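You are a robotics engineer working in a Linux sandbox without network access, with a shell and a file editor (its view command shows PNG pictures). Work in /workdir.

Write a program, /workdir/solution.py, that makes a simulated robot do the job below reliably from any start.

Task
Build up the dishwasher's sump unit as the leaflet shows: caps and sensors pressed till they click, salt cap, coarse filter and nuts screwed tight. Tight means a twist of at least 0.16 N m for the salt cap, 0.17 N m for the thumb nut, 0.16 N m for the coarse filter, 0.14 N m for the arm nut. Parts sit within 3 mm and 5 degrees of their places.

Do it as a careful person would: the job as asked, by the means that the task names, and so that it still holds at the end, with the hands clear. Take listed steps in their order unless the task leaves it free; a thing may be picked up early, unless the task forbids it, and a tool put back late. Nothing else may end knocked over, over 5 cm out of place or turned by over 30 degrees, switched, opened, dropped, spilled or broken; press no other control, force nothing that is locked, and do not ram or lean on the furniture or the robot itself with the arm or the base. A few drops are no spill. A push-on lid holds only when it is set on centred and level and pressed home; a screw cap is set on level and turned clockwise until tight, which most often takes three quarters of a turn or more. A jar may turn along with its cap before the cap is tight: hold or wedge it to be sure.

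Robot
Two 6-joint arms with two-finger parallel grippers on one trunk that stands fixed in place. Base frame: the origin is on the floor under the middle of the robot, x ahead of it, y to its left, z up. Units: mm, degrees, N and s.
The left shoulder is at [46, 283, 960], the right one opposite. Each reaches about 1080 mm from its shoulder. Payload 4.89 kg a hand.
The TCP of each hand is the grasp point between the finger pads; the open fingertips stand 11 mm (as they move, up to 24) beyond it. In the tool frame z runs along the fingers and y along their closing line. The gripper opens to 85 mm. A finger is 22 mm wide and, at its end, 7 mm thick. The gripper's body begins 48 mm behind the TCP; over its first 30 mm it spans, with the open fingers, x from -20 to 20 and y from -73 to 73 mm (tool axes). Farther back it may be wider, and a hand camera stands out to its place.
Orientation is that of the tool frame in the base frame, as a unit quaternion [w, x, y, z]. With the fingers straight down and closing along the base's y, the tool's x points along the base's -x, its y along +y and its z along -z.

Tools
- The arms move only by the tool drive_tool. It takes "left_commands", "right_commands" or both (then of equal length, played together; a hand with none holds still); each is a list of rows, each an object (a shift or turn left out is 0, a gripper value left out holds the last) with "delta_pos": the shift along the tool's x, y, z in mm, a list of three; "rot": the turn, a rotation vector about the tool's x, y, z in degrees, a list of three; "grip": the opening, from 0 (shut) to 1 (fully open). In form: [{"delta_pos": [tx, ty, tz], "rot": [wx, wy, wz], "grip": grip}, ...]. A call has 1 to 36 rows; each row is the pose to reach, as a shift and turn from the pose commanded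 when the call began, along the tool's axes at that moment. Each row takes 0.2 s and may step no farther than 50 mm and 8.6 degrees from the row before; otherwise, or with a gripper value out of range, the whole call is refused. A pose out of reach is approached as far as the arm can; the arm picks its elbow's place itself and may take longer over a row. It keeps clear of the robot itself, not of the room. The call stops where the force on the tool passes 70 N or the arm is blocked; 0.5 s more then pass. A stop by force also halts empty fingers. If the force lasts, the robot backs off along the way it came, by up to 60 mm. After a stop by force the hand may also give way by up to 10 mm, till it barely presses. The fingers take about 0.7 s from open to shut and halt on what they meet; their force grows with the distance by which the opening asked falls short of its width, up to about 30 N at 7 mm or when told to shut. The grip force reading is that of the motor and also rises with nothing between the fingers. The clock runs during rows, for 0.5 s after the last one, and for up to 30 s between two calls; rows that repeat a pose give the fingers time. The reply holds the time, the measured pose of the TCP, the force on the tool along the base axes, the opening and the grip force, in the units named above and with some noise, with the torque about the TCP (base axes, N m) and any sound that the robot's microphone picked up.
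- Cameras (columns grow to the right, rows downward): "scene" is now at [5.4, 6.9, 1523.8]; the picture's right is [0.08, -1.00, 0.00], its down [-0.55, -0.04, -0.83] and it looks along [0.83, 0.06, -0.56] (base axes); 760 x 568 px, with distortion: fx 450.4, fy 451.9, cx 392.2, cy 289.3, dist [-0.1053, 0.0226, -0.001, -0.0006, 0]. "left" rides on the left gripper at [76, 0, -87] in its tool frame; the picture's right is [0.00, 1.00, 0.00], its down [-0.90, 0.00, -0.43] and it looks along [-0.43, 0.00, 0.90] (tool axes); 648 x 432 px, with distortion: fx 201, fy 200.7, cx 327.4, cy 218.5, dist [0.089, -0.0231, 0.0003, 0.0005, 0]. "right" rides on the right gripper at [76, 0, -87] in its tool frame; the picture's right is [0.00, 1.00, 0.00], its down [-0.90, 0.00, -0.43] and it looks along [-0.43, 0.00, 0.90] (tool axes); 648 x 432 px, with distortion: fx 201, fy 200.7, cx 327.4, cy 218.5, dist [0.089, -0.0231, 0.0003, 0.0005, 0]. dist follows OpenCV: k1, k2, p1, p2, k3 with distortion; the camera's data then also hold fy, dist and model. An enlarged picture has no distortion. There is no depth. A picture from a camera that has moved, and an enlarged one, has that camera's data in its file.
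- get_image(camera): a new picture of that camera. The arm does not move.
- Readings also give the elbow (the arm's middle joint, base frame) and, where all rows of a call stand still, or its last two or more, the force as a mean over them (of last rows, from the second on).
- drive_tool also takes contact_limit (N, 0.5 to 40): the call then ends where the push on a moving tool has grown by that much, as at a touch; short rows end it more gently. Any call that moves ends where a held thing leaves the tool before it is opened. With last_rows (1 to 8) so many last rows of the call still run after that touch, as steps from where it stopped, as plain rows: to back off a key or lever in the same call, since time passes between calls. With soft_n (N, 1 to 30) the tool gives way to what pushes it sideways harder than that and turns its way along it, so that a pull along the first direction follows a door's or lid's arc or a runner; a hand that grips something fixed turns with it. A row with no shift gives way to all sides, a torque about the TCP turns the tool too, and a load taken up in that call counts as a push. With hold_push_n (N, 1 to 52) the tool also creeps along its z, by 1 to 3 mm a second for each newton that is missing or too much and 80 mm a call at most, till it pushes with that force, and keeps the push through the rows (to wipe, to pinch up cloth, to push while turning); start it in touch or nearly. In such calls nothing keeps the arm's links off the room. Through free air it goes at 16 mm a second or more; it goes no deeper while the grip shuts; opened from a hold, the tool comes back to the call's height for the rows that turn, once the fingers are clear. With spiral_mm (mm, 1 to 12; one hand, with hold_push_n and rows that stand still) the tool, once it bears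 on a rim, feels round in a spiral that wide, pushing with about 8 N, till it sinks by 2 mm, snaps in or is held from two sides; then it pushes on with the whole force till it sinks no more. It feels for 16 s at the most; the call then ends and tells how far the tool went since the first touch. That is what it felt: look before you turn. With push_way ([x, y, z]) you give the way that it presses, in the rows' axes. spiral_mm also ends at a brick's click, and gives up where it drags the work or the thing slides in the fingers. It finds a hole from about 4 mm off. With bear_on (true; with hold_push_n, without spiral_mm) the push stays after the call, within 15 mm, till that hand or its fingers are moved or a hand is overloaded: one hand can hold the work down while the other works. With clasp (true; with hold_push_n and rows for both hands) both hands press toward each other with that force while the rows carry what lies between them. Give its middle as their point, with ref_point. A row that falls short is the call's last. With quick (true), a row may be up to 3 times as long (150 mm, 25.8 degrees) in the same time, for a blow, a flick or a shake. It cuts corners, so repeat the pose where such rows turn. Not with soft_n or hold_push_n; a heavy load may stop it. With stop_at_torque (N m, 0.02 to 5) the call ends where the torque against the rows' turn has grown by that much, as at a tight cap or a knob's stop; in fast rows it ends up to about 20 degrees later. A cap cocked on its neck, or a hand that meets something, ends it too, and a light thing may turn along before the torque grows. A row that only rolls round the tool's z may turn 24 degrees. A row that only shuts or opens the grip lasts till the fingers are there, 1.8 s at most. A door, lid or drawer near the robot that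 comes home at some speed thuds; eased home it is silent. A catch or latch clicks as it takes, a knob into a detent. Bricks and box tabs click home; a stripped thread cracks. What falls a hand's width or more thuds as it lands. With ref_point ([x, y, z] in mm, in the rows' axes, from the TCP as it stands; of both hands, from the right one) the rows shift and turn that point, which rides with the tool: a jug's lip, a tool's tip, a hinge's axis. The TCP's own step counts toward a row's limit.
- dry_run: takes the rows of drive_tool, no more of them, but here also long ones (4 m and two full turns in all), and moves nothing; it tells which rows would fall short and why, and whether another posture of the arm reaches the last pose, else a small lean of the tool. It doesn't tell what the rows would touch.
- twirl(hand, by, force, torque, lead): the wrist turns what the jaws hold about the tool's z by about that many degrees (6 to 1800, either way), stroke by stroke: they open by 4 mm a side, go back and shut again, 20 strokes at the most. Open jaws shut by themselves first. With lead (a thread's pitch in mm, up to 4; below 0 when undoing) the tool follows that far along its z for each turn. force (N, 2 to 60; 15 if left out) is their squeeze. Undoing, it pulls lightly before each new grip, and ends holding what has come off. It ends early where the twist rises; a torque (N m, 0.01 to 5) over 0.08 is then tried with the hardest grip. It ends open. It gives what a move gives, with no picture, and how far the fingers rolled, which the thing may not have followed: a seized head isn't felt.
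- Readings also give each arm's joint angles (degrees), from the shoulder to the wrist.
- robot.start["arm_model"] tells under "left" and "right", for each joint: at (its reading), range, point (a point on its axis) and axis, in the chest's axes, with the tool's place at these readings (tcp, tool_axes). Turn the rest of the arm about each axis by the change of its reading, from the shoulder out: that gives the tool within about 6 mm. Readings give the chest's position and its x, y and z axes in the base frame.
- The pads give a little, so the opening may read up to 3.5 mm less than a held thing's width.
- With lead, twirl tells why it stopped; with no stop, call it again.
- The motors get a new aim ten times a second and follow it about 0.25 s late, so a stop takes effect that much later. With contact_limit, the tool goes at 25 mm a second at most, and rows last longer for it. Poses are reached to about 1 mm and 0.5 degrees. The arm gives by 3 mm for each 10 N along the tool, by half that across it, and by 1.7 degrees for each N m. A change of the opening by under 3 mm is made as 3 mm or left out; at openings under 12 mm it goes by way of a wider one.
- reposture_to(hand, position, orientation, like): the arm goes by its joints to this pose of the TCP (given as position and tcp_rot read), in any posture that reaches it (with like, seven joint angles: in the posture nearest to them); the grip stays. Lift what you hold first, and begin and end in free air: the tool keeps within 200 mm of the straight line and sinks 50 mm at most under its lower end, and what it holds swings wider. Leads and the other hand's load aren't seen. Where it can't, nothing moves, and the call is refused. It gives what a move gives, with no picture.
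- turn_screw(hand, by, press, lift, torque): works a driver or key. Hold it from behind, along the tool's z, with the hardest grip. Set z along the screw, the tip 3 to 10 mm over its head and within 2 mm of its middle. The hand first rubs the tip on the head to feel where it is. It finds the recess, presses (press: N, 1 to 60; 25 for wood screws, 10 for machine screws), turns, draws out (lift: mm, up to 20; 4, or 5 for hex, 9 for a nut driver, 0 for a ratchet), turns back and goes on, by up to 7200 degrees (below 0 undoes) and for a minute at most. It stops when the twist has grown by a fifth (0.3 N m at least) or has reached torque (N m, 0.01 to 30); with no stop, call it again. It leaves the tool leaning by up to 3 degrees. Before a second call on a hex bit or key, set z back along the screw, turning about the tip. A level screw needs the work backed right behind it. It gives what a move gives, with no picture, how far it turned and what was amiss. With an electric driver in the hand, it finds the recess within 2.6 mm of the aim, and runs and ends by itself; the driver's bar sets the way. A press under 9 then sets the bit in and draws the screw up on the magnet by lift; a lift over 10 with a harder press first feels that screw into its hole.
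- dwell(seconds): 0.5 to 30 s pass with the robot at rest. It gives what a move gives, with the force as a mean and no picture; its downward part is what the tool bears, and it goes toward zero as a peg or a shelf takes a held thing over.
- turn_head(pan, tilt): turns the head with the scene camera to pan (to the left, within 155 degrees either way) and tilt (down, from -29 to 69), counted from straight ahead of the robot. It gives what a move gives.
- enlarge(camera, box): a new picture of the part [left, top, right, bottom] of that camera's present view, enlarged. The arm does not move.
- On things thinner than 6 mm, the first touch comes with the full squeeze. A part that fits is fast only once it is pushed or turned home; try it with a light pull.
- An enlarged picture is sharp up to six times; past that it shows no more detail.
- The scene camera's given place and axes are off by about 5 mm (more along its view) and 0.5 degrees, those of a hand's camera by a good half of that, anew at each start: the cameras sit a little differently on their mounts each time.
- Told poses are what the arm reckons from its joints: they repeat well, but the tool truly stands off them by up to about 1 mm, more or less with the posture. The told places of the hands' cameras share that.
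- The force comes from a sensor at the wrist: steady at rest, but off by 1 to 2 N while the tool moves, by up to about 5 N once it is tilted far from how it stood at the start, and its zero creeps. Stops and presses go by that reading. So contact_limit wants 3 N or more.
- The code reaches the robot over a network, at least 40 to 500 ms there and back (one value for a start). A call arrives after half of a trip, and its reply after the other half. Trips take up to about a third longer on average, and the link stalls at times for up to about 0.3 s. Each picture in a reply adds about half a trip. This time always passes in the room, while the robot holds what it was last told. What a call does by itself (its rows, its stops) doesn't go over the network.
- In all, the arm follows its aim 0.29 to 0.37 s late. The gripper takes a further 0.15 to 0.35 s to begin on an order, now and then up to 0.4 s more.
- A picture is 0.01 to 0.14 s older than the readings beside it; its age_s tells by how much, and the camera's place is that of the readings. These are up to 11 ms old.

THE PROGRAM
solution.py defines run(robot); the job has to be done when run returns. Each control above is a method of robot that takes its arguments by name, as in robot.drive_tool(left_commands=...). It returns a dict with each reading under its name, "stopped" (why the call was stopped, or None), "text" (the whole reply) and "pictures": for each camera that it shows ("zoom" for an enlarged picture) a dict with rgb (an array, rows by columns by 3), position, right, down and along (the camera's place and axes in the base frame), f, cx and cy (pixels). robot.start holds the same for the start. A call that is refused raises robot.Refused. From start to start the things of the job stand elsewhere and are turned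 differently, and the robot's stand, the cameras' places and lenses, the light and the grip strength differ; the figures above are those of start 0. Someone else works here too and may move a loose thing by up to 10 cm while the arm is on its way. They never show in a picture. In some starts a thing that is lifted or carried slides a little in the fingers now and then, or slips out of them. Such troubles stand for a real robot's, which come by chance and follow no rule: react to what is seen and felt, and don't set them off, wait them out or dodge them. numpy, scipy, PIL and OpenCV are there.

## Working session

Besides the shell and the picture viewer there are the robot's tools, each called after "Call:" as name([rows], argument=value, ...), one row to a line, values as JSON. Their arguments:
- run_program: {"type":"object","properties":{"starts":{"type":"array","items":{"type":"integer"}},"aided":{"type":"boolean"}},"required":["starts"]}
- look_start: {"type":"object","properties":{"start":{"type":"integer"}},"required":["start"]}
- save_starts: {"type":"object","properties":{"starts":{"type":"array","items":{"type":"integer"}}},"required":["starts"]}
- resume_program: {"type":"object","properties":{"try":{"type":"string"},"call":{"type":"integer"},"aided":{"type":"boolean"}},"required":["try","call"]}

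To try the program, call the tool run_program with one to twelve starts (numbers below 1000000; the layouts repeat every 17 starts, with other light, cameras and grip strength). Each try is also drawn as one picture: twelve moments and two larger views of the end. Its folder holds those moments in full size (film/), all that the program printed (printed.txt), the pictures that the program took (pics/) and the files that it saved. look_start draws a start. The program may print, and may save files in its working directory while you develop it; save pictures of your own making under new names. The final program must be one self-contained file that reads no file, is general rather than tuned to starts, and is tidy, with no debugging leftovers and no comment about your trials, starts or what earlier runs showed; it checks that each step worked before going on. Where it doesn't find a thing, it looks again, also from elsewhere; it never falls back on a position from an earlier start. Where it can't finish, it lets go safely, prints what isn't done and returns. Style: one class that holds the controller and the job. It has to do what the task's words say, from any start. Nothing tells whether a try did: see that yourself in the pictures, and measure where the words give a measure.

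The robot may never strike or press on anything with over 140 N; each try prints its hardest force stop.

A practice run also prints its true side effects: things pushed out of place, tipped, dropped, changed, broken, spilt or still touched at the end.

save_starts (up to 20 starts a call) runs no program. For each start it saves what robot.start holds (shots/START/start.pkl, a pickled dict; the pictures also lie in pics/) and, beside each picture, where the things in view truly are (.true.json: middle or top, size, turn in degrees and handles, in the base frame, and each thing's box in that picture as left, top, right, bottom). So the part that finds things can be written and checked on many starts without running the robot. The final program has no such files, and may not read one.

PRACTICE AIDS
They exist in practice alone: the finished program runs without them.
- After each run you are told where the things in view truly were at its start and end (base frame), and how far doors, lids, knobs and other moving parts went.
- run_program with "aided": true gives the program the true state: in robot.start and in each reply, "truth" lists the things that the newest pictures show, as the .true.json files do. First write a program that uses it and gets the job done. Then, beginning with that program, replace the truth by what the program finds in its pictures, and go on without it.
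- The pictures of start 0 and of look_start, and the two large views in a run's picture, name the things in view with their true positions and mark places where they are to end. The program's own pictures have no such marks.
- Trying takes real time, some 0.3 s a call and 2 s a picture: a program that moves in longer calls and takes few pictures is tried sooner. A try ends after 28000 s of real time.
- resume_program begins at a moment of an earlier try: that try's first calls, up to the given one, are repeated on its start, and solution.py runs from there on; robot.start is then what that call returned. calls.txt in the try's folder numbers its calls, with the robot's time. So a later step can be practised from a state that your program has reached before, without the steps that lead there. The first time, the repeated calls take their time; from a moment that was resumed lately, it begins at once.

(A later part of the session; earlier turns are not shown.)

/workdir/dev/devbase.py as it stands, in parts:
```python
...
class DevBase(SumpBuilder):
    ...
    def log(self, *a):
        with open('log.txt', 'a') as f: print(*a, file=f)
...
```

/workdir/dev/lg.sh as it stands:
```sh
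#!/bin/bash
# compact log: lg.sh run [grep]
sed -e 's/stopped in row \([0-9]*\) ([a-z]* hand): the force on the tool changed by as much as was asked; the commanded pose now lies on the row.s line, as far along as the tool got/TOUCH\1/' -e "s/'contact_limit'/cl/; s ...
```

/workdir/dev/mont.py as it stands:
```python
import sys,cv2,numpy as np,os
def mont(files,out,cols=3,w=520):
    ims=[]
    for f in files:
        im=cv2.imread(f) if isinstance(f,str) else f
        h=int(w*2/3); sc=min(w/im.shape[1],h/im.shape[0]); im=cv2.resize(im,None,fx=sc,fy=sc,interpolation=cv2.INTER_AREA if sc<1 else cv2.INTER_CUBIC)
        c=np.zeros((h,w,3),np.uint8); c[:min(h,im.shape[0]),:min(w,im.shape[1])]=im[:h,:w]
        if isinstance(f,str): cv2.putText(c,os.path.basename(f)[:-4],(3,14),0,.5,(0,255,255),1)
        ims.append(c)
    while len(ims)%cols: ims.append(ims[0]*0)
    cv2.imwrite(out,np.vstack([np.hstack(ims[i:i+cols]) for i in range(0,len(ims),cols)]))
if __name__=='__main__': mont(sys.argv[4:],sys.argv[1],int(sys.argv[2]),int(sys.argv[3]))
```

```bash
cd /workdir; for s in 11 45; do dev/lg.sh 012_start$s | sed -n '/^strokes/,$p' | grep -v quick | sed 's/stopped in row \([0-9]*\) ([a-z]* hand): the torque grew.*/TORQUE\1/' | cut -c1-170; done
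```

```text
strokes left 25 50 150
#40 t59 r drive5 {st: 0.12} p[890.3 14.1 838.8] F[0.4, 0.0, 2.5] T[0.03, 0.0, 0.04] w47.5/40.3 [ 0.09 -0.6 6.07] 
#41 t61 r drive1 p[890.4 14.2 837.9] F[-0.6, 0.1, 0.2] T[-0.02, -0.07, 0.0] w56.4/0.1 [ 0.19 -0.5 5.17] 
#42 t62 r drive1 p[890.5 15.1 867.5] F[-1.0, 0.1, -0.5] T[-0.04, -0.13, -0.02] w56.4/0.0 
#43 t67 r drive20 p[ 479. -467.6 1081.7] F[0.1, 0.3, 0.6] T[-0.03, 0.01, -0.02] w56.4/0.1 
#44 t71 l drive18 p[888.1 10. 867.9] F[2.1, 1.2, 0.6] T[-0.15, 0.31, 0.04] w56.4/0.1 
#45 t73 l drive3 p[888.3 9.8 838.4] F[2.0, 1.2, 0.1] T[-0.12, 0.28, 0.05] w56.4/0.1 
#46 t75 l drive1 p[887.9 10.1 838.6] F[-2.5, 2.8, 0.3] T[-0.15, 0.28, 0.07] w47.5/40.5 
#47 t79 l drive19 {st: 0.12} p[888.4 20.3 837.2] F[-0.3, 0.9, 0.1] T[-0.14, -0.04, -0.02] w47.5/40.6 TORQUE14
 total 134 dz -1.4
#48 t80 l drive3 p[888.6 20.5 837.2] F[-0.7, 0.8, 0.1] T[-0.09, -0.19, 0.11] w47.5/40.2 [-0.07 0.28 5. ] 
#49 t82 l drive3 p[888.9 20.7 837.2] F[0.8, 2.0, -0.1] T[-0.22, -0.01, 0.01] w47.5/40.1 [-0.06 0.32 5. ] 
#50 t83 l drive3 p[889.3 20.9 837.6] F[-0.3, 0.1, 0.6] T[0.0, -0.08, 0.1] w47.5/40.4 [0.06 0.35 5.4 ] 
#51 t84 l drive3 p[889.6 21.1 837.5] F[0.8, 0.8, 0.2] T[-0.09, -0.02, 0.05] w47.5/40.5 [0.06 0.4 5.3 ] 
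#52 t86 l drive3 p[889.8 21.3 837.3] F[-0.6, 0.1, 0.9] T[-0.01, -0.15, 0.13] w47.5/40.7 [-0.04 0.47 5.1 ] 
#53 t87 l drive3 p[890.2 21.4 837.3] F[-4.1, 2.4, -0.6] T[-0.16, -0.15, 0.09] w47.5/40.6 [0.02 0.46 5.1 ] 
#54 t89 l drive3 p[890.5 21.3 837.2] F[-4.4, 1.8, 0.8] T[-0.04, -0.1, 0.07] w47.5/40.6 [0.01 0.24 5. ] 
#55 t90 l drive3 p[890.8 21.4 837.2] F[-0.5, 0.8, 0.3] T[-0.08, -0.1, 0.07] w47.5/40.3 [-0. 0.3 5. ] 
#56 t92 l drive3 p[891.2 21.4 837.1] F[-1.3, 1.0, 0.9] T[-0.01, -0.12, 0.09] w47.5/40.2 [0.12 0.23 4.9 ] 
#57 t93 l drive3 p[891.5 21.4 837. ] F[-4.3, 1.1, 1.9] T[0.0, -0.11, 0.07] w47.5/40.8 [0.03 0.2 4.8 ] 
#58 t95 l drive3 p[891.8 21.4 837.1] F[-3.9, -0.1, 1.5] T[0.09, -0.12, 0.07] w47.5/41.0 [0.04 0.16 4.9 ] 
#59 t96 l drive3 p[892.1 21.4 837.1] F[-4.1, 1.0, 1.1] T[-0.14, -0.13, 0.07] w47.5/40.3 [-0.01 0.12 4.91] 
#60 t98 l drive3 p[892.6 21.8 837. ] F[-5.2, 0.2, 1.6] T[0.08, -0.18, 0.09] w47.5/40.2 [0.17 0.59 4.79] 
#61 t99 l drive3 p[892.9 21.8 837. ] F[-4.9, 0.4, 1.5] T[0.01, -0.21, 0.1] w47.5/40.3 [0.18 0.57 4.8 ] 
#62 t100 l drive3 p[893.4 21.4 837. ] F[-4.5, 0.7, 2.0] T[0.01, -0.17, 0.06] w47.5/40.2 [0.33 0.24 4.8 ] 
#63 t102 l drive3 p[893.8 21.3 836.9] F[-5.9, 0.6, 2.0] T[0.06, -0.31, 0.12] w47.5/40.5 [0.38 0.21 4.7 ] 
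#64 t104 l drive1 p[893.7 21.3 836.9] F[-1.4, 0.3, 1.8] T[0.05, -0.25, 0.12] w58.3/0.2 [0.28 0.21 4.7 ] 
#65 t105 l drive3 p[894.9 21.5 877.3] F[-0.5, 1.1, 1.0] T[-0.09, -0.12, 0.05] w58.3/0.2 
 fit salt cap v[21] d[ 0.16 -0.73 -2.19] r[-0. -0. -0.] score 0.69 at [ 62.58 -36.31 2.81]
strokes left 20 90 180
#59 t88 l drive5 {st: 0.12} p[792.7 91.6 862.8] F[0.7, -3.2, 1.5] T[0.03, -0.03, 0.02] w23.1/27.1 [ 0.31 -0.48 5.79] 
#60 t89 l drive1 p[792.6 92.6 861.9] F[0.2, -0.9, -0.1] T[0.16, 0.03, 0.0] w32.5/0.1 [0.21 0.52 4.89] 
#61 t90 l drive1 p[792.7 92.5 892. ] F[-0.1, -0.1, 0.1] T[0.02, -0.02, -0.02] w32.5/0.0 
#62 t95 l drive22 p[792.3 86.1 891.6] F[-0.6, -0.4, -0.4] T[0.09, -0.08, -0.05] w32.5/0.0 
#63 t96 l drive3 p[792.7 86.1 861.4] F[-0.5, -0.6, 0.4] T[0.09, -0.1, -0.04] w32.5/0.0 
#64 t98 l drive1 p[792.4 86.1 861.5] F[-1.5, -0.9, 0.2] T[0.12, -0.08, -0.03] w24.0/26.5 
#65 t103 l drive20 {st: 0.12} p[790.3 97.2 861.2] F[2.1, -4.3, 2.1] T[0.0, 0.05, 0.02] w24.0/26.5 
 total 190 dz -0.3
#67 t112 l drive20 {st: 0.12} p[789.9 97.1 860.3] F[2.9, -3.9, 0.5] T[0.06, 0.08, 0.04] w23.6/26.8 
 total 350 dz -0.5
#69 t121 l drive20 {st: 0.12} p[790.1 97.9 860.5] F[-1.5, -3.6, 2.6] T[0.01, 0.11, 0.0] w23.1/26.4 
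 total 510 dz -0.2
#71 t131 l drive20 {st: 0.12} p[789.9 97.8 860.1] F[-1.8, -3.8, 2.9] T[0.05, 0.07, 0.01] w24.0/26.6 
 total 670 dz -0.4
#73 t140 l drive20 {st: 0.12} p[790. 97.5 859.6] F[2.3, -3.4, 2.1] T[-0.04, 0.12, -0.02] w23.6/26.3 
 total 831 dz -0.4
#75 t149 l drive20 {st: 0.12} p[790.3 97.2 858.6] F[1.5, -3.8, 2.3] T[0.07, -0.01, 0.06] w23.1/26.8 
 total 991 dz -0.4
#77 t158 l drive20 {st: 0.12} p[789.9 98.1 858.4] F[-2.5, -0.8, 2.8] T[-0.02, 0.12, 0.01] w24.0/26.3 
 total 1151 dz -0.4
#79 t167 l drive20 {st: 0.12} p[790.1 98. 858.5] F[-2.7, -1.2, 2.5] T[0.09, 0.09, 0.03] w23.6/26.5 
 total 1311 dz -0.4
#81 t177 l drive20 {st: 0.12} p[790.4 97.2 857.4] F[-1.9, -3.1, 3.3] T[0.09, 0.05, 0.0] w23.1/27.0 
 total 1471 dz -0.5
#83 t186 l drive20 {st: 0.12} p[790.1 97.6 856.9] F[-1.6, -0.3, 2.2] T[0.1, 0.21, -0.01] w24.0/26.1 
 total 1631 dz -0.5
#85 t195 l drive20 {st: 0.12} p[790.3 97.6 856.3] F[-0.8, -0.6, 2.1] T[0.09, 0.1, 0.05] w23.6/27.2 
 total 1791 dz -0.2
#87 t204 l drive20 {st: 0.12} p[790.3 97.6 855.7] F[-1.0, -0.6, 1.9] T[0.15, 0.04, 0.01] w23.1/26.9 
 total 1951 dz -0.8
#89 t213 l drive20 {st: 0.12} p[790.2 97.9 855.9] F[-2.1, -1.1, 2.2] T[0.05, 0.14, 0.03] w24.0/27.3 
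 total 2111 dz -0.5
#91 t220 l drive20 {st: 0.12} p[787.2 89.4 855. ] F[1.1, -1.7, 1.1] T[0.07, 0.01, -0.1] w23.6/26.3 TORQUE11
 total 2178 dz -0.6
#92 t221 l drive3 p[786.9 89.6 855. ] F[0.2, -0.5, 0.9] T[0.15, -0.06, 0.15] w24.0/26.5 [ 0.54 -0.34 -0.83] 
#93 t223 l drive3 p[786.7 89.9 855. ] F[0.1, -0.1, 0.7] T[0.1, 0.0, 0.15] w24.0/26.6 [ 0.48 -0.38 -0.83] 
#94 t224 l drive3 p[786.8 90.4 855.2] F[0.5, -0.7, 0.6] T[0.13, -0.1, 0.12] w24.0/27.1 [ 0.69 -0.16 -0.62] 
#95 t226 l drive3 p[786.6 90.6 855.2] F[0.3, -1.2, 0.8] T[0.15, -0.02, 0.09] w24.0/27.3 [ 0.55 -0.31 -0.63] 
#96 t227 l drive3 p[786.5 90.8 855.3] F[-0.1, 0.2, 0.4] T[0.1, -0.06, 0.1] w23.6/26.8 [ 0.54 -0.45 -0.52] 
#97 t228 l drive3 p[786.3 91. 855.2] F[0.5, 0.0, 1.1] T[0.12, 0.12, 0.03] w23.6/26.8 [ 0.37 -0.5 -0.63] 
#98 t230 l drive3 p[786.1 91.3 855.2] F[0.4, 0.0, 1.0] T[0.2, 0.07, 0.16] w23.1/26.4 [ 0.24 -0.54 -0.62] 
#99 t231 l drive3 p[786.3 91.8 854.9] F[-0.1, 0.4, 1.4] T[-0.01, 0.09, 0.17] w23.1/26.8 [ 0.45 -0.34 -0.92] 
#100 t233 l drive3 p[786.3 92.2 854.9] F[0.6, 0.2, 0.7] T[0.19, 0.01, 0.19] w23.1/27.1 [ 0.45 -0.34 -0.92] 
#101 t234 l drive3 p[786.2 92.4 855.2] F[-0.5, 0.3, 1.3] T[-0.01, 0.09, 0.26] w23.1/27.0 [ 0.39 -0.44 -0.61] 
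#102 t236 l drive3 p[786. 92.7 855.2] F[0.1, -0.7, 0.9] T[-0.06, 0.11, 0.22] w23.6/27.1 [ 0.12 -0.44 -0.62] 
#103 t237 l drive3 p[786.3 93.1 855.1] F[0.0, -0.8, 0.5] T[0.21, -0.06, 0.19] w23.6/26.3 [ 0.39 -0.33 -0.71] 
#104 t238 l drive3 p[786.4 93.4 855. ] F[0.7, 0.7, 0.9] T[0.04, 0.13, 0.21] w24.0/26.8 [ 0.44 -0.44 -0.81] 
#105 t240 l drive3 p[786.7 93.7 855. ] F[0.7, -1.2, 0.3] T[0.1, 0.06, 0.17] w24.0/27.0 [ 0.65 -0.38 -0.81] 
#106 t241 l drive3 p[786.9 93.9 855. ] F[1.0, -0.2, 0.3] T[0.18, 0.02, 0.15] w24.0/26.7 [ 0.73 -0.52 -0.82] 
#107 t242 l drive3 p[787. 94.2 854.9] F[0.3, -0.1, 0.2] T[0.0, 0.0, 0.09] w24.0/26.9 [ 0.76 -0.51 -0.91] 
#108 t244 l drive1 p[787. 94. 855.3] F[0.4, -0.5, 0.3] T[0.07, 0.02, -0.01] w34.0/0.2 [ 0.74 -0.77 -0.51] 
#109 t245 l drive3 p[786.6 94.1 895.7] F[0.5, -0.4, 0.2] T[0.05, 0.04, -0.01] w34.0/0.1 
 fit thumb nut v[26] d[-0.04 0.44 0.18] r[-0. 0. 0.] score 0.88 at [-37.59 42.12 20.21]
```

```bash
cd /workdir; cat > dev/tq.py <<'E'
import re,sys
# z torque (and foot z) of the static steps after the last 'total'
L=open(f'/workdir/runs/{sys.argv[1]}/log.txt').read().split('\n')
out=[]
for l in L:
    if l.startswith(('=====','strokes','LOST','{')) or 'Error' in l: out.append('\n'+l[:150]+'\n')
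    elif 'total' in l: out.append('['+l.strip()[6:]+']')
    elif 'drive3 ' in l and out and (out[-1].startswith(('[','T'))): out.append('T'+re.search(r'T\[.*?, .*?, (.*?)\]',l).group(1)+('!' if 'heard' in l else ''))
    elif "'contact_limit': 4" in l or "'contact_limit': 8} " in l:
        m=re.search(r'(\[[^]]*\]) (stopped|$)',l)
        if m: out.append('foot'+m.group(1)+m.group(2)[:4])
    elif 'heard' in l: out.append(l[l.index('heard'):][:40])
print(' '.join(out))
E
python3 dev/tq.py 012_start62; python3 dev/tq.py 012_start28 | cut -c1-900; grep "fit" runs/012_start62/log.txt | tail -9 | cut -c1-140; python3 - <<'E'
import numpy as np,glob
np.set_printoptions(suppress=True,precision=2)
for f in sorted(glob.glob('/workdir/runs/012_*/err.txt')):
    A=np.array([[float(x) for x in l.split()[2:]] for l in open(f)]); A=A[(A[:,0]==0)&(np.linalg.norm(A[:,7:10],axis=1)<1.5)]
    print(len(A),A[:,1:7].mean(0),A[:,1:7].std(0),np.diff(A[:,1:7],axis=0).std(0)/1.414)
E
cd runs; python3 ../dev/mont.py ../pics/a.png 4 400 $(ls 012_start28/v/o0*.jpg | sed -n '12,19p') $(ls 012_start62/v/o0*.jpg | tail -8)
```

```text
===== fine filter
 foot[ 0.31 -0.14 37.11] foot[ 0.23  0.03 21.01] foot[0.41 0.16 4.91] foot[0.33 0.43 2.41]stop foot[0.48 0.35 2.31]stop 
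===== steel screen
 foot[ 0.07 -0.03 -0.15]stop foot[ 0.27  0.07 -0.25] foot[ 0.35  0.13 -0.35] foot[ 0.5   0.04 -1.05] foot[ 0.5   0.04 -1.15] foot[ 0.64  0.05 -1.25] 
===== coarse filter
 foot[-0.44 -0.9  26.06] foot[-0.54 -0.7  10.36] foot[-0.44 -0.6   4.86]stop foot[-0.44 -0.5   4.86]stop 
strokes right 0 60 200
 [160 dz -3.2] T0.15 T0.19 T0.2 T0.25 T0.29 T0.29 T0.26 T0.25 T0.24 T0.3 T0.23 T0.22 T0.3 T0.31 T0.19 T0.28 T-0.04

===== diverter cover
 foot[ 0.41  0.32 16.33] foot[0.31 0.42 0.73] foot[0.41 0.52 0.53]stop foot[0.01 0.02 0.43] foot[0.11 0.12 0.43]stop 
===== bearing ring
 foot[-0.6  -0.42 21.92] foot[-0.6  -0.12  5.62] foot[-0.7  -0.02  1.02]stop foot[ 0.2  -0.22  1.12]stop 
===== spray arm
 foot[-32.09  27.49  17.37] foot[-0.03  0.81 38.06] foot[-0.23  0.81 22.26] foot[-0.43  0.51  5.56] foot[-0.43  0.41  0.86]stop foot[-0.26  0.14  0.86] 
===== arm nut
 foot[-0.44  0.36 18.38] foot[-0.44  0.36  1.58] foot[-0.34 -0.24 -4.12] foot[-0.44 -0.14 -4.12] 
strokes left 0 20 200
 [190 dz -1.2] [350 dz -0.7] [509 dz -1.1] [669 dz -1.0] [829 dz -0.6] [989 dz -0.7] [1150 dz -0.8] [1310 dz -0.9] [1470 dz -1.0] [1630 dz -0.8] [1790 dz -0.7] [1950 dz -0.4] [2110 dz -0.9] [2269 dz -0.2] [2429 dz -1.2] [2589 dz -1.1] [2749 dz -0.4] [2909 dz -0.9] [3069 dz -1.0] [3229 dz -1.5] [3389 dz -0.4] [3549 dz -0.9] [3709 dz -0.8] [3869 dz -1.5] [4029 dz -0.8] [4189 dz -1.2] [4349 dz -1.1] [4509 dz -0.5] [4669 dz -1.2] [4829 dz -0.7] [4989 dz -0.9] [5149 dz -0.8] [5309 dz -0.8] [5469 dz -1.1] [5629 dz -0.6] [5789 dz -0.7] [5949 dz -0.8] [6109 dz -0.7] [6269 dz -0.3] [6429 dz -1.4] T-0.03 T0.0 T-0.03 T-0.04 T-0.02 T-0.01 T-0.02 T-0.01 T-0.03 T-0.02 T-0.03 T-0.02 T0.0 T-0.02 T-0.03 T-0.03 T-0.02
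   fit coarse filter v[29] d[ 0.17 -2.52 -0.  ] r[0. 0. 0.] score 0.73 at [  80.66 -334.42  -59.96]
   fit coarse filter v[30] d[ 0.6  -0.73 -0.  ] r[ 0. -0. -0.] score 0.61 at [  81.26 -335.15  -59.96]
   fit coarse filter v[31] d[-0.58  1.1  -0.01] r[ 0.   -0.    0.41] score 0.77 at [  80.68 -334.05  -59.96]
   fit coarse filter v[32] d[ 0.22 -0.05 -0.71] r[ 0.15 -0.16  0.  ] score 0.76 at [  81.4  -334.1   -60.29]
   fit coarse filter v[32] d[-0.03 -0.04 -0.01] r[ 0.04 -0.1   0.  ] score 0.74 at [  81.22 -334.36  -59.58]
   fit coarse filter v[33] d[ 0.2  -0.07 -0.52] r[0.09 1.15 0.  ] score 0.81 at [-36.49 -62.79  21.48]
   fit coarse filter v[33] d[-0.07 -0.11 -0.01] r[-0.06  0.28 -0.  ] score 0.76 at [-35.94 -62.77  21.98]
   fit base v[34] d[ 0.09 -0.32  0.14] r[-0.01 -0.02  0.07] score 0.90 at [ 0.02 -0.27  0.14]
   fit coarse filter v[35] d[0.45 0.15 0.84] r[-0.  0. -0.] score 0.51 at [-35.98 -62.35 -23.59]
23 [-0.16  0.14  0.03 -0.02  0.06 -0.07] [0.59 0.86 0.51 0.13 0.14 0.2 ] [0.6  0.78 0.52 0.1  0.11 0.15]
174 [-0.64  6.   13.82  0.04 -0.03  4.48] [ 6.54 60.69 18.51  0.19  0.17 17.38] [ 6.66 61.07 16.33  0.14  0.19  6.72]
51 [-0.11  0.   -0.01 -0.06 -0.09 -0.16] [0.31 0.28 0.34 0.15 0.19 0.33] [0.29 0.24 0.25 0.08 0.15 0.12]
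54 [ 0.17 -0.61  0.08  0.08 -0.02 -1.22] [0.83 2.28 2.08 0.47 0.19 5.85] [0.51 1.06 2.1  0.27 0.14 2.95]
```

View /workdir/pics/a.png

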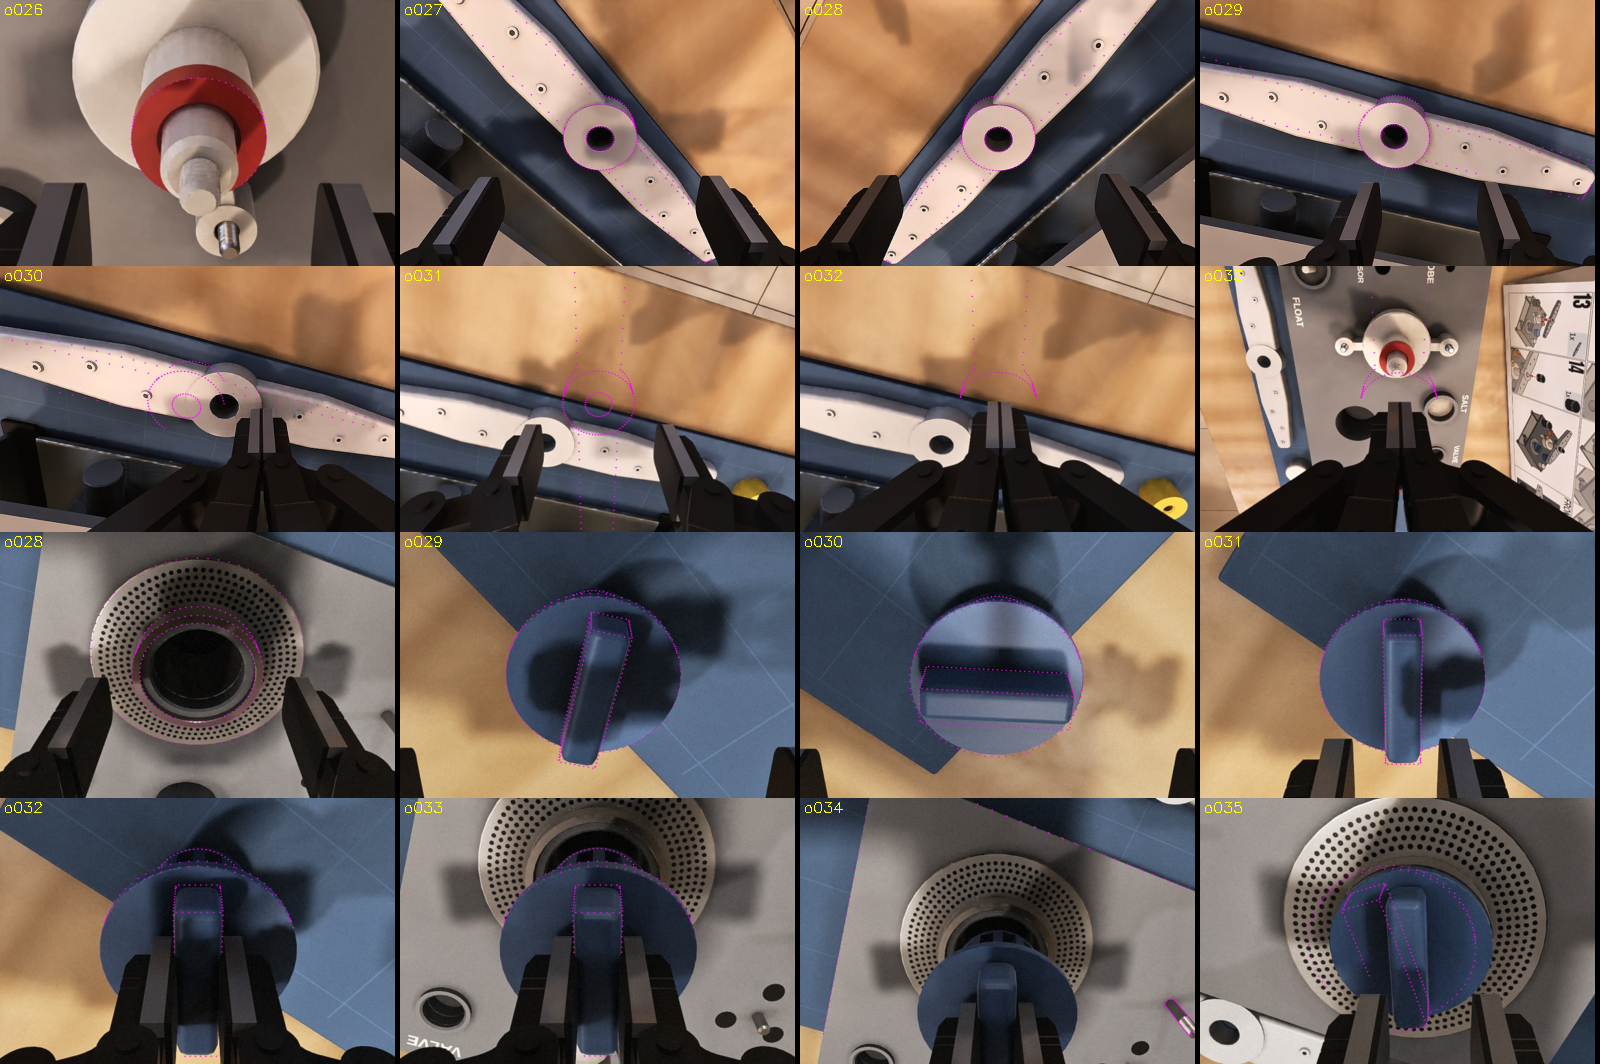

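```bash
cd /workdir && cat mk.sh && wc -l src/* dev/*.py && cat src/00_head.py src/10_data.py
```

```text
#!/bin/bash
cd /workdir
if [ -z "$1" ]; then cat src/[0-9]*.py > solution.py; else cat src/[0-8]*.py dev/devbase.py "$@" > solution.py; fi
python3 -m py_compile solution.py
   52 src/00_head.py
   56 src/10_data.py
  218 src/20_arm.py
  161 src/30_see.py
   60 src/40_plan.py
   62 src/50_do.py
   46 dev/ba.py
   57 dev/devbase.py
   86 dev/exp1.py
   88 dev/exp2.py
   22 dev/fing.py
   13 dev/gp.py
   48 dev/lib0.py
   34 dev/mock.py
   12 dev/mont.py
   74 dev/pm.py
    2 dev/sub.py
    8 dev/t3.py
   14 dev/t4.py
   13 dev/tq.py
   17 dev/tri.py
   93 dev/vis0.py
 1236 total
"""Builds up the dishwasher's sump unit in the order of its leaflet.

Lengths are in mm, angles in degrees, and poses are 4 x 4 matrices. A part's frame stands at the
middle of its foot, the sump base's frame at the middle of its top plate.
"""
from types import SimpleNamespace

import cv2
import numpy as np
from numpy.linalg import inv, norm
from scipy.spatial.transform import Rotation

UP = np.array([0.0, 0.0, 1.0])


def frame(position=(0, 0, 0), turn=(0, 0, 0)):
    """The pose at a position, turned by a rotation vector; lists of either give a list of poses."""
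    position, turn = np.broadcast_arrays(np.array(position, float), np.radians(turn))
    pose = np.tile(np.eye(4), position.shape[:-1] + (1, 1))
    pose[..., :3, 3] = position
    pose[..., :3, :3] = Rotation.from_rotvec(turn.copy()).as_matrix()
    return pose


def turn_of(pose):
    return np.degrees(Rotation.from_matrix(pose[..., :3, :3]).as_rotvec())


def tilt_of(pose):
    return np.degrees(np.arccos(np.clip(pose[..., 2, 2], -1, 1)))


def yaw_of(pose):
    return np.degrees(np.arctan2(pose[1, 0] - pose[0, 1], pose[0, 0] + pose[1, 1]))


def placed(pose, points):
    return np.asarray(points) @ np.swapaxes(pose[..., :3, :3], -1, -2) + (
        pose[..., None, :3, 3] if np.ndim(points) > 1 else pose[..., :3, 3])


def unit(vectors):
    return vectors / (norm(vectors, axis=-1, keepdims=True) + 1e-12)


def solid(*tubes, boxes=(), lines=()):
    """A shape of upright tubes (radius, foot, top, bore, x, y), boxes and further straight edges."""
    return SimpleNamespace(tubes=np.array([tuple(tube) + (0,) * (6 - len(tube)) for tube in tubes], float),
                           boxes=np.array(boxes, float).reshape(-1, 6),
                           lines=np.array(lines, float).reshape(-1, 2, 3))


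def grip(width, height, depth, key=None, aside=0):
    """A way to hold a part: across `width` at a `height`, the fingertips up to `depth` past that point.
    `key` is the bearing that the hand must have where the part isn't round there."""
    return SimpleNamespace(width=width, point=np.array([0.0, aside, height]), depth=depth, key=key)


def kind(shape, grips, entry, fixing='set', pitch=0, carrier='base'):
    """A kind of part. The first grip serves for fitting it; it first meets its seat `entry` above its place."""
    return SimpleNamespace(shape=shape, grips=grips, entry=entry, fixing=fixing, pitch=pitch, carrier=carrier)


BASE = solid((7.15, 0, 0, 0, -2, 112), (4.12, 0, 0, 0, 60, 112), (25.3, 0, 0, 0, -36, -62),
             (5.37, 0, 0, 0, -4, 42.2), (5.37, 0, 0, 0, 19.65, 28), (5.37, 0, 0, 0, 20.2, 55.7),
             (17.55, 0, 5.85, 14.5, -66, 110), (3, 0, 21, 0, -66, 110), (3, 0, 10, 0, 12, 42),
             (2.9, 0, 29, 0, -38, 42), (2.9, 0, 29, 0, 62, 42),
             (19, 0, 10.85, 15, 62, -35), (13, 0, 3, 10.35, 62, -108), boxes=[(-98, 98, -140, 140, -4, 0)])
MAT, TABLE = -60.0, -68.0

KINDS = {
    'float': kind(solid((14, 0, 18.8, 3.3)), [grip(28, 13, 5.5)], 21),
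    'check valve': kind(solid((10, 0, 24.5), (6, 24.5, 24.5)), [grip(20, 21, 2.7)], 17),
    'float dome': kind(solid((21.3, 0, 32.5)), [grip(42.6, 22, 10)], 21, 'click'),
    'valve cap': kind(solid((17.5, 0, 18.5)), [grip(35, 11, 7)], 12, 'click'),
    'heat probe': kind(solid((9, 22, 40), (4, 0, 22)), [grip(18, 32, 7)], 22, 'click'),
    'soil sensor': kind(solid((12, 17, 34.5), (7, 0, 17)), [grip(24, 26.5, 7)], 17, 'click'),
    'salt cap': kind(solid((24, 0, 20)), [grip(48, 11, 7)], 11, 'screw', 4),
    'diverter disc': kind(solid((26, 0, 3), (8, 3, 14.5, 3.3), (5.3, 3, 3, 0, 0, 17), (5.3, 3, 3, 0, 0, -17)), [grip(16, 10, 5)], 10),
    'diverter cover': kind(solid((33, 0, 19), (14, 19, 47), (8, 47, 69), (3, 69, 82),
                                 (9, 0, 20, 3.4, 50, 0), (9, 0, 20, 3.4, -50, 0)), [grip(28, 36, 10)], 29),
    'thumb nut': kind(solid((12, 4, 15, 3.4), (7.5, 0, 4)), [grip(24, 9.5, 6)], 9, 'screw', 1),
    'fine filter': kind(solid((24.9, 0, 58.5, 21)), [grip(50, 55, 3)], 50),
    'steel screen': kind(solid((50, 0, 2, 25.6), (29, 2, 12.5, 25.6)), [grip(58, 8, 4.3)], 9),
    'coarse filter': kind(solid((29, 40, 43.5), (17.6, 0, 40), boxes=[(-23.4, 23.4, -6, 6, 43.5, 59)]), [grip(12, 52, 6.5, 0)], 40, 'screw', 4),
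    'bearing ring': kind(solid((15, 0, 7.8, 8.3)), [grip(30, 4.5, 3)], 35, carrier='diverter cover'),
    'spray arm': kind(solid((22, 0, 16.5, 8.2), boxes=[(-13, 13, -140, 140, 0, 12)]), [grip(44, 9, 7, 90), grip(33, 6, 4, 90, 45)], 27, carrier='diverter cover'),
    'arm nut': kind(solid((14, 0, 18)), [grip(28, 10, 7)], 11, 'screw', 1, carrier='diverter cover'),
}

# The leaflet's order, with the place of each part's foot on the base.
STEPS = [
    ('float', -66, 110, 0), ('check valve', 62, -108, -14), ('float dome', -66, 110, 0), ('valve cap', 62, -108, 0),
    ('heat probe', 60, 112, -22), ('soil sensor', -2, 112, -17), ('salt cap', 62, -35, 0),
    ('diverter disc', 12, 42, 0), ('diverter cover', 12, 42, 0), ('thumb nut', 62, 42, 20), ('thumb nut', -38, 42, 20),
    ('fine filter', -36, -62, -50), ('steel screen', -36, -62, 0), ('coarse filter', -36, -62, -27.5),
    ('bearing ring', 12, 42, 47), ('spray arm', 12, 42, 55), ('arm nut', 12, 42, 71),
]

KEYED = ('diverter disc', 'diverter cover', 'spray arm')

SIDES = {'left': 1, 'right': -1}
DOWN = frame(turn=(0, 180, 0))
CAMERA = frame((76, 0, -87), (0, -25.5, 0)) @ frame(turn=(0, 0, 90))
BEARINGS = np.arange(0, 360, 10)
OPEN, STRETCH, ROLL = 85.0, 805.0, 168.0
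```

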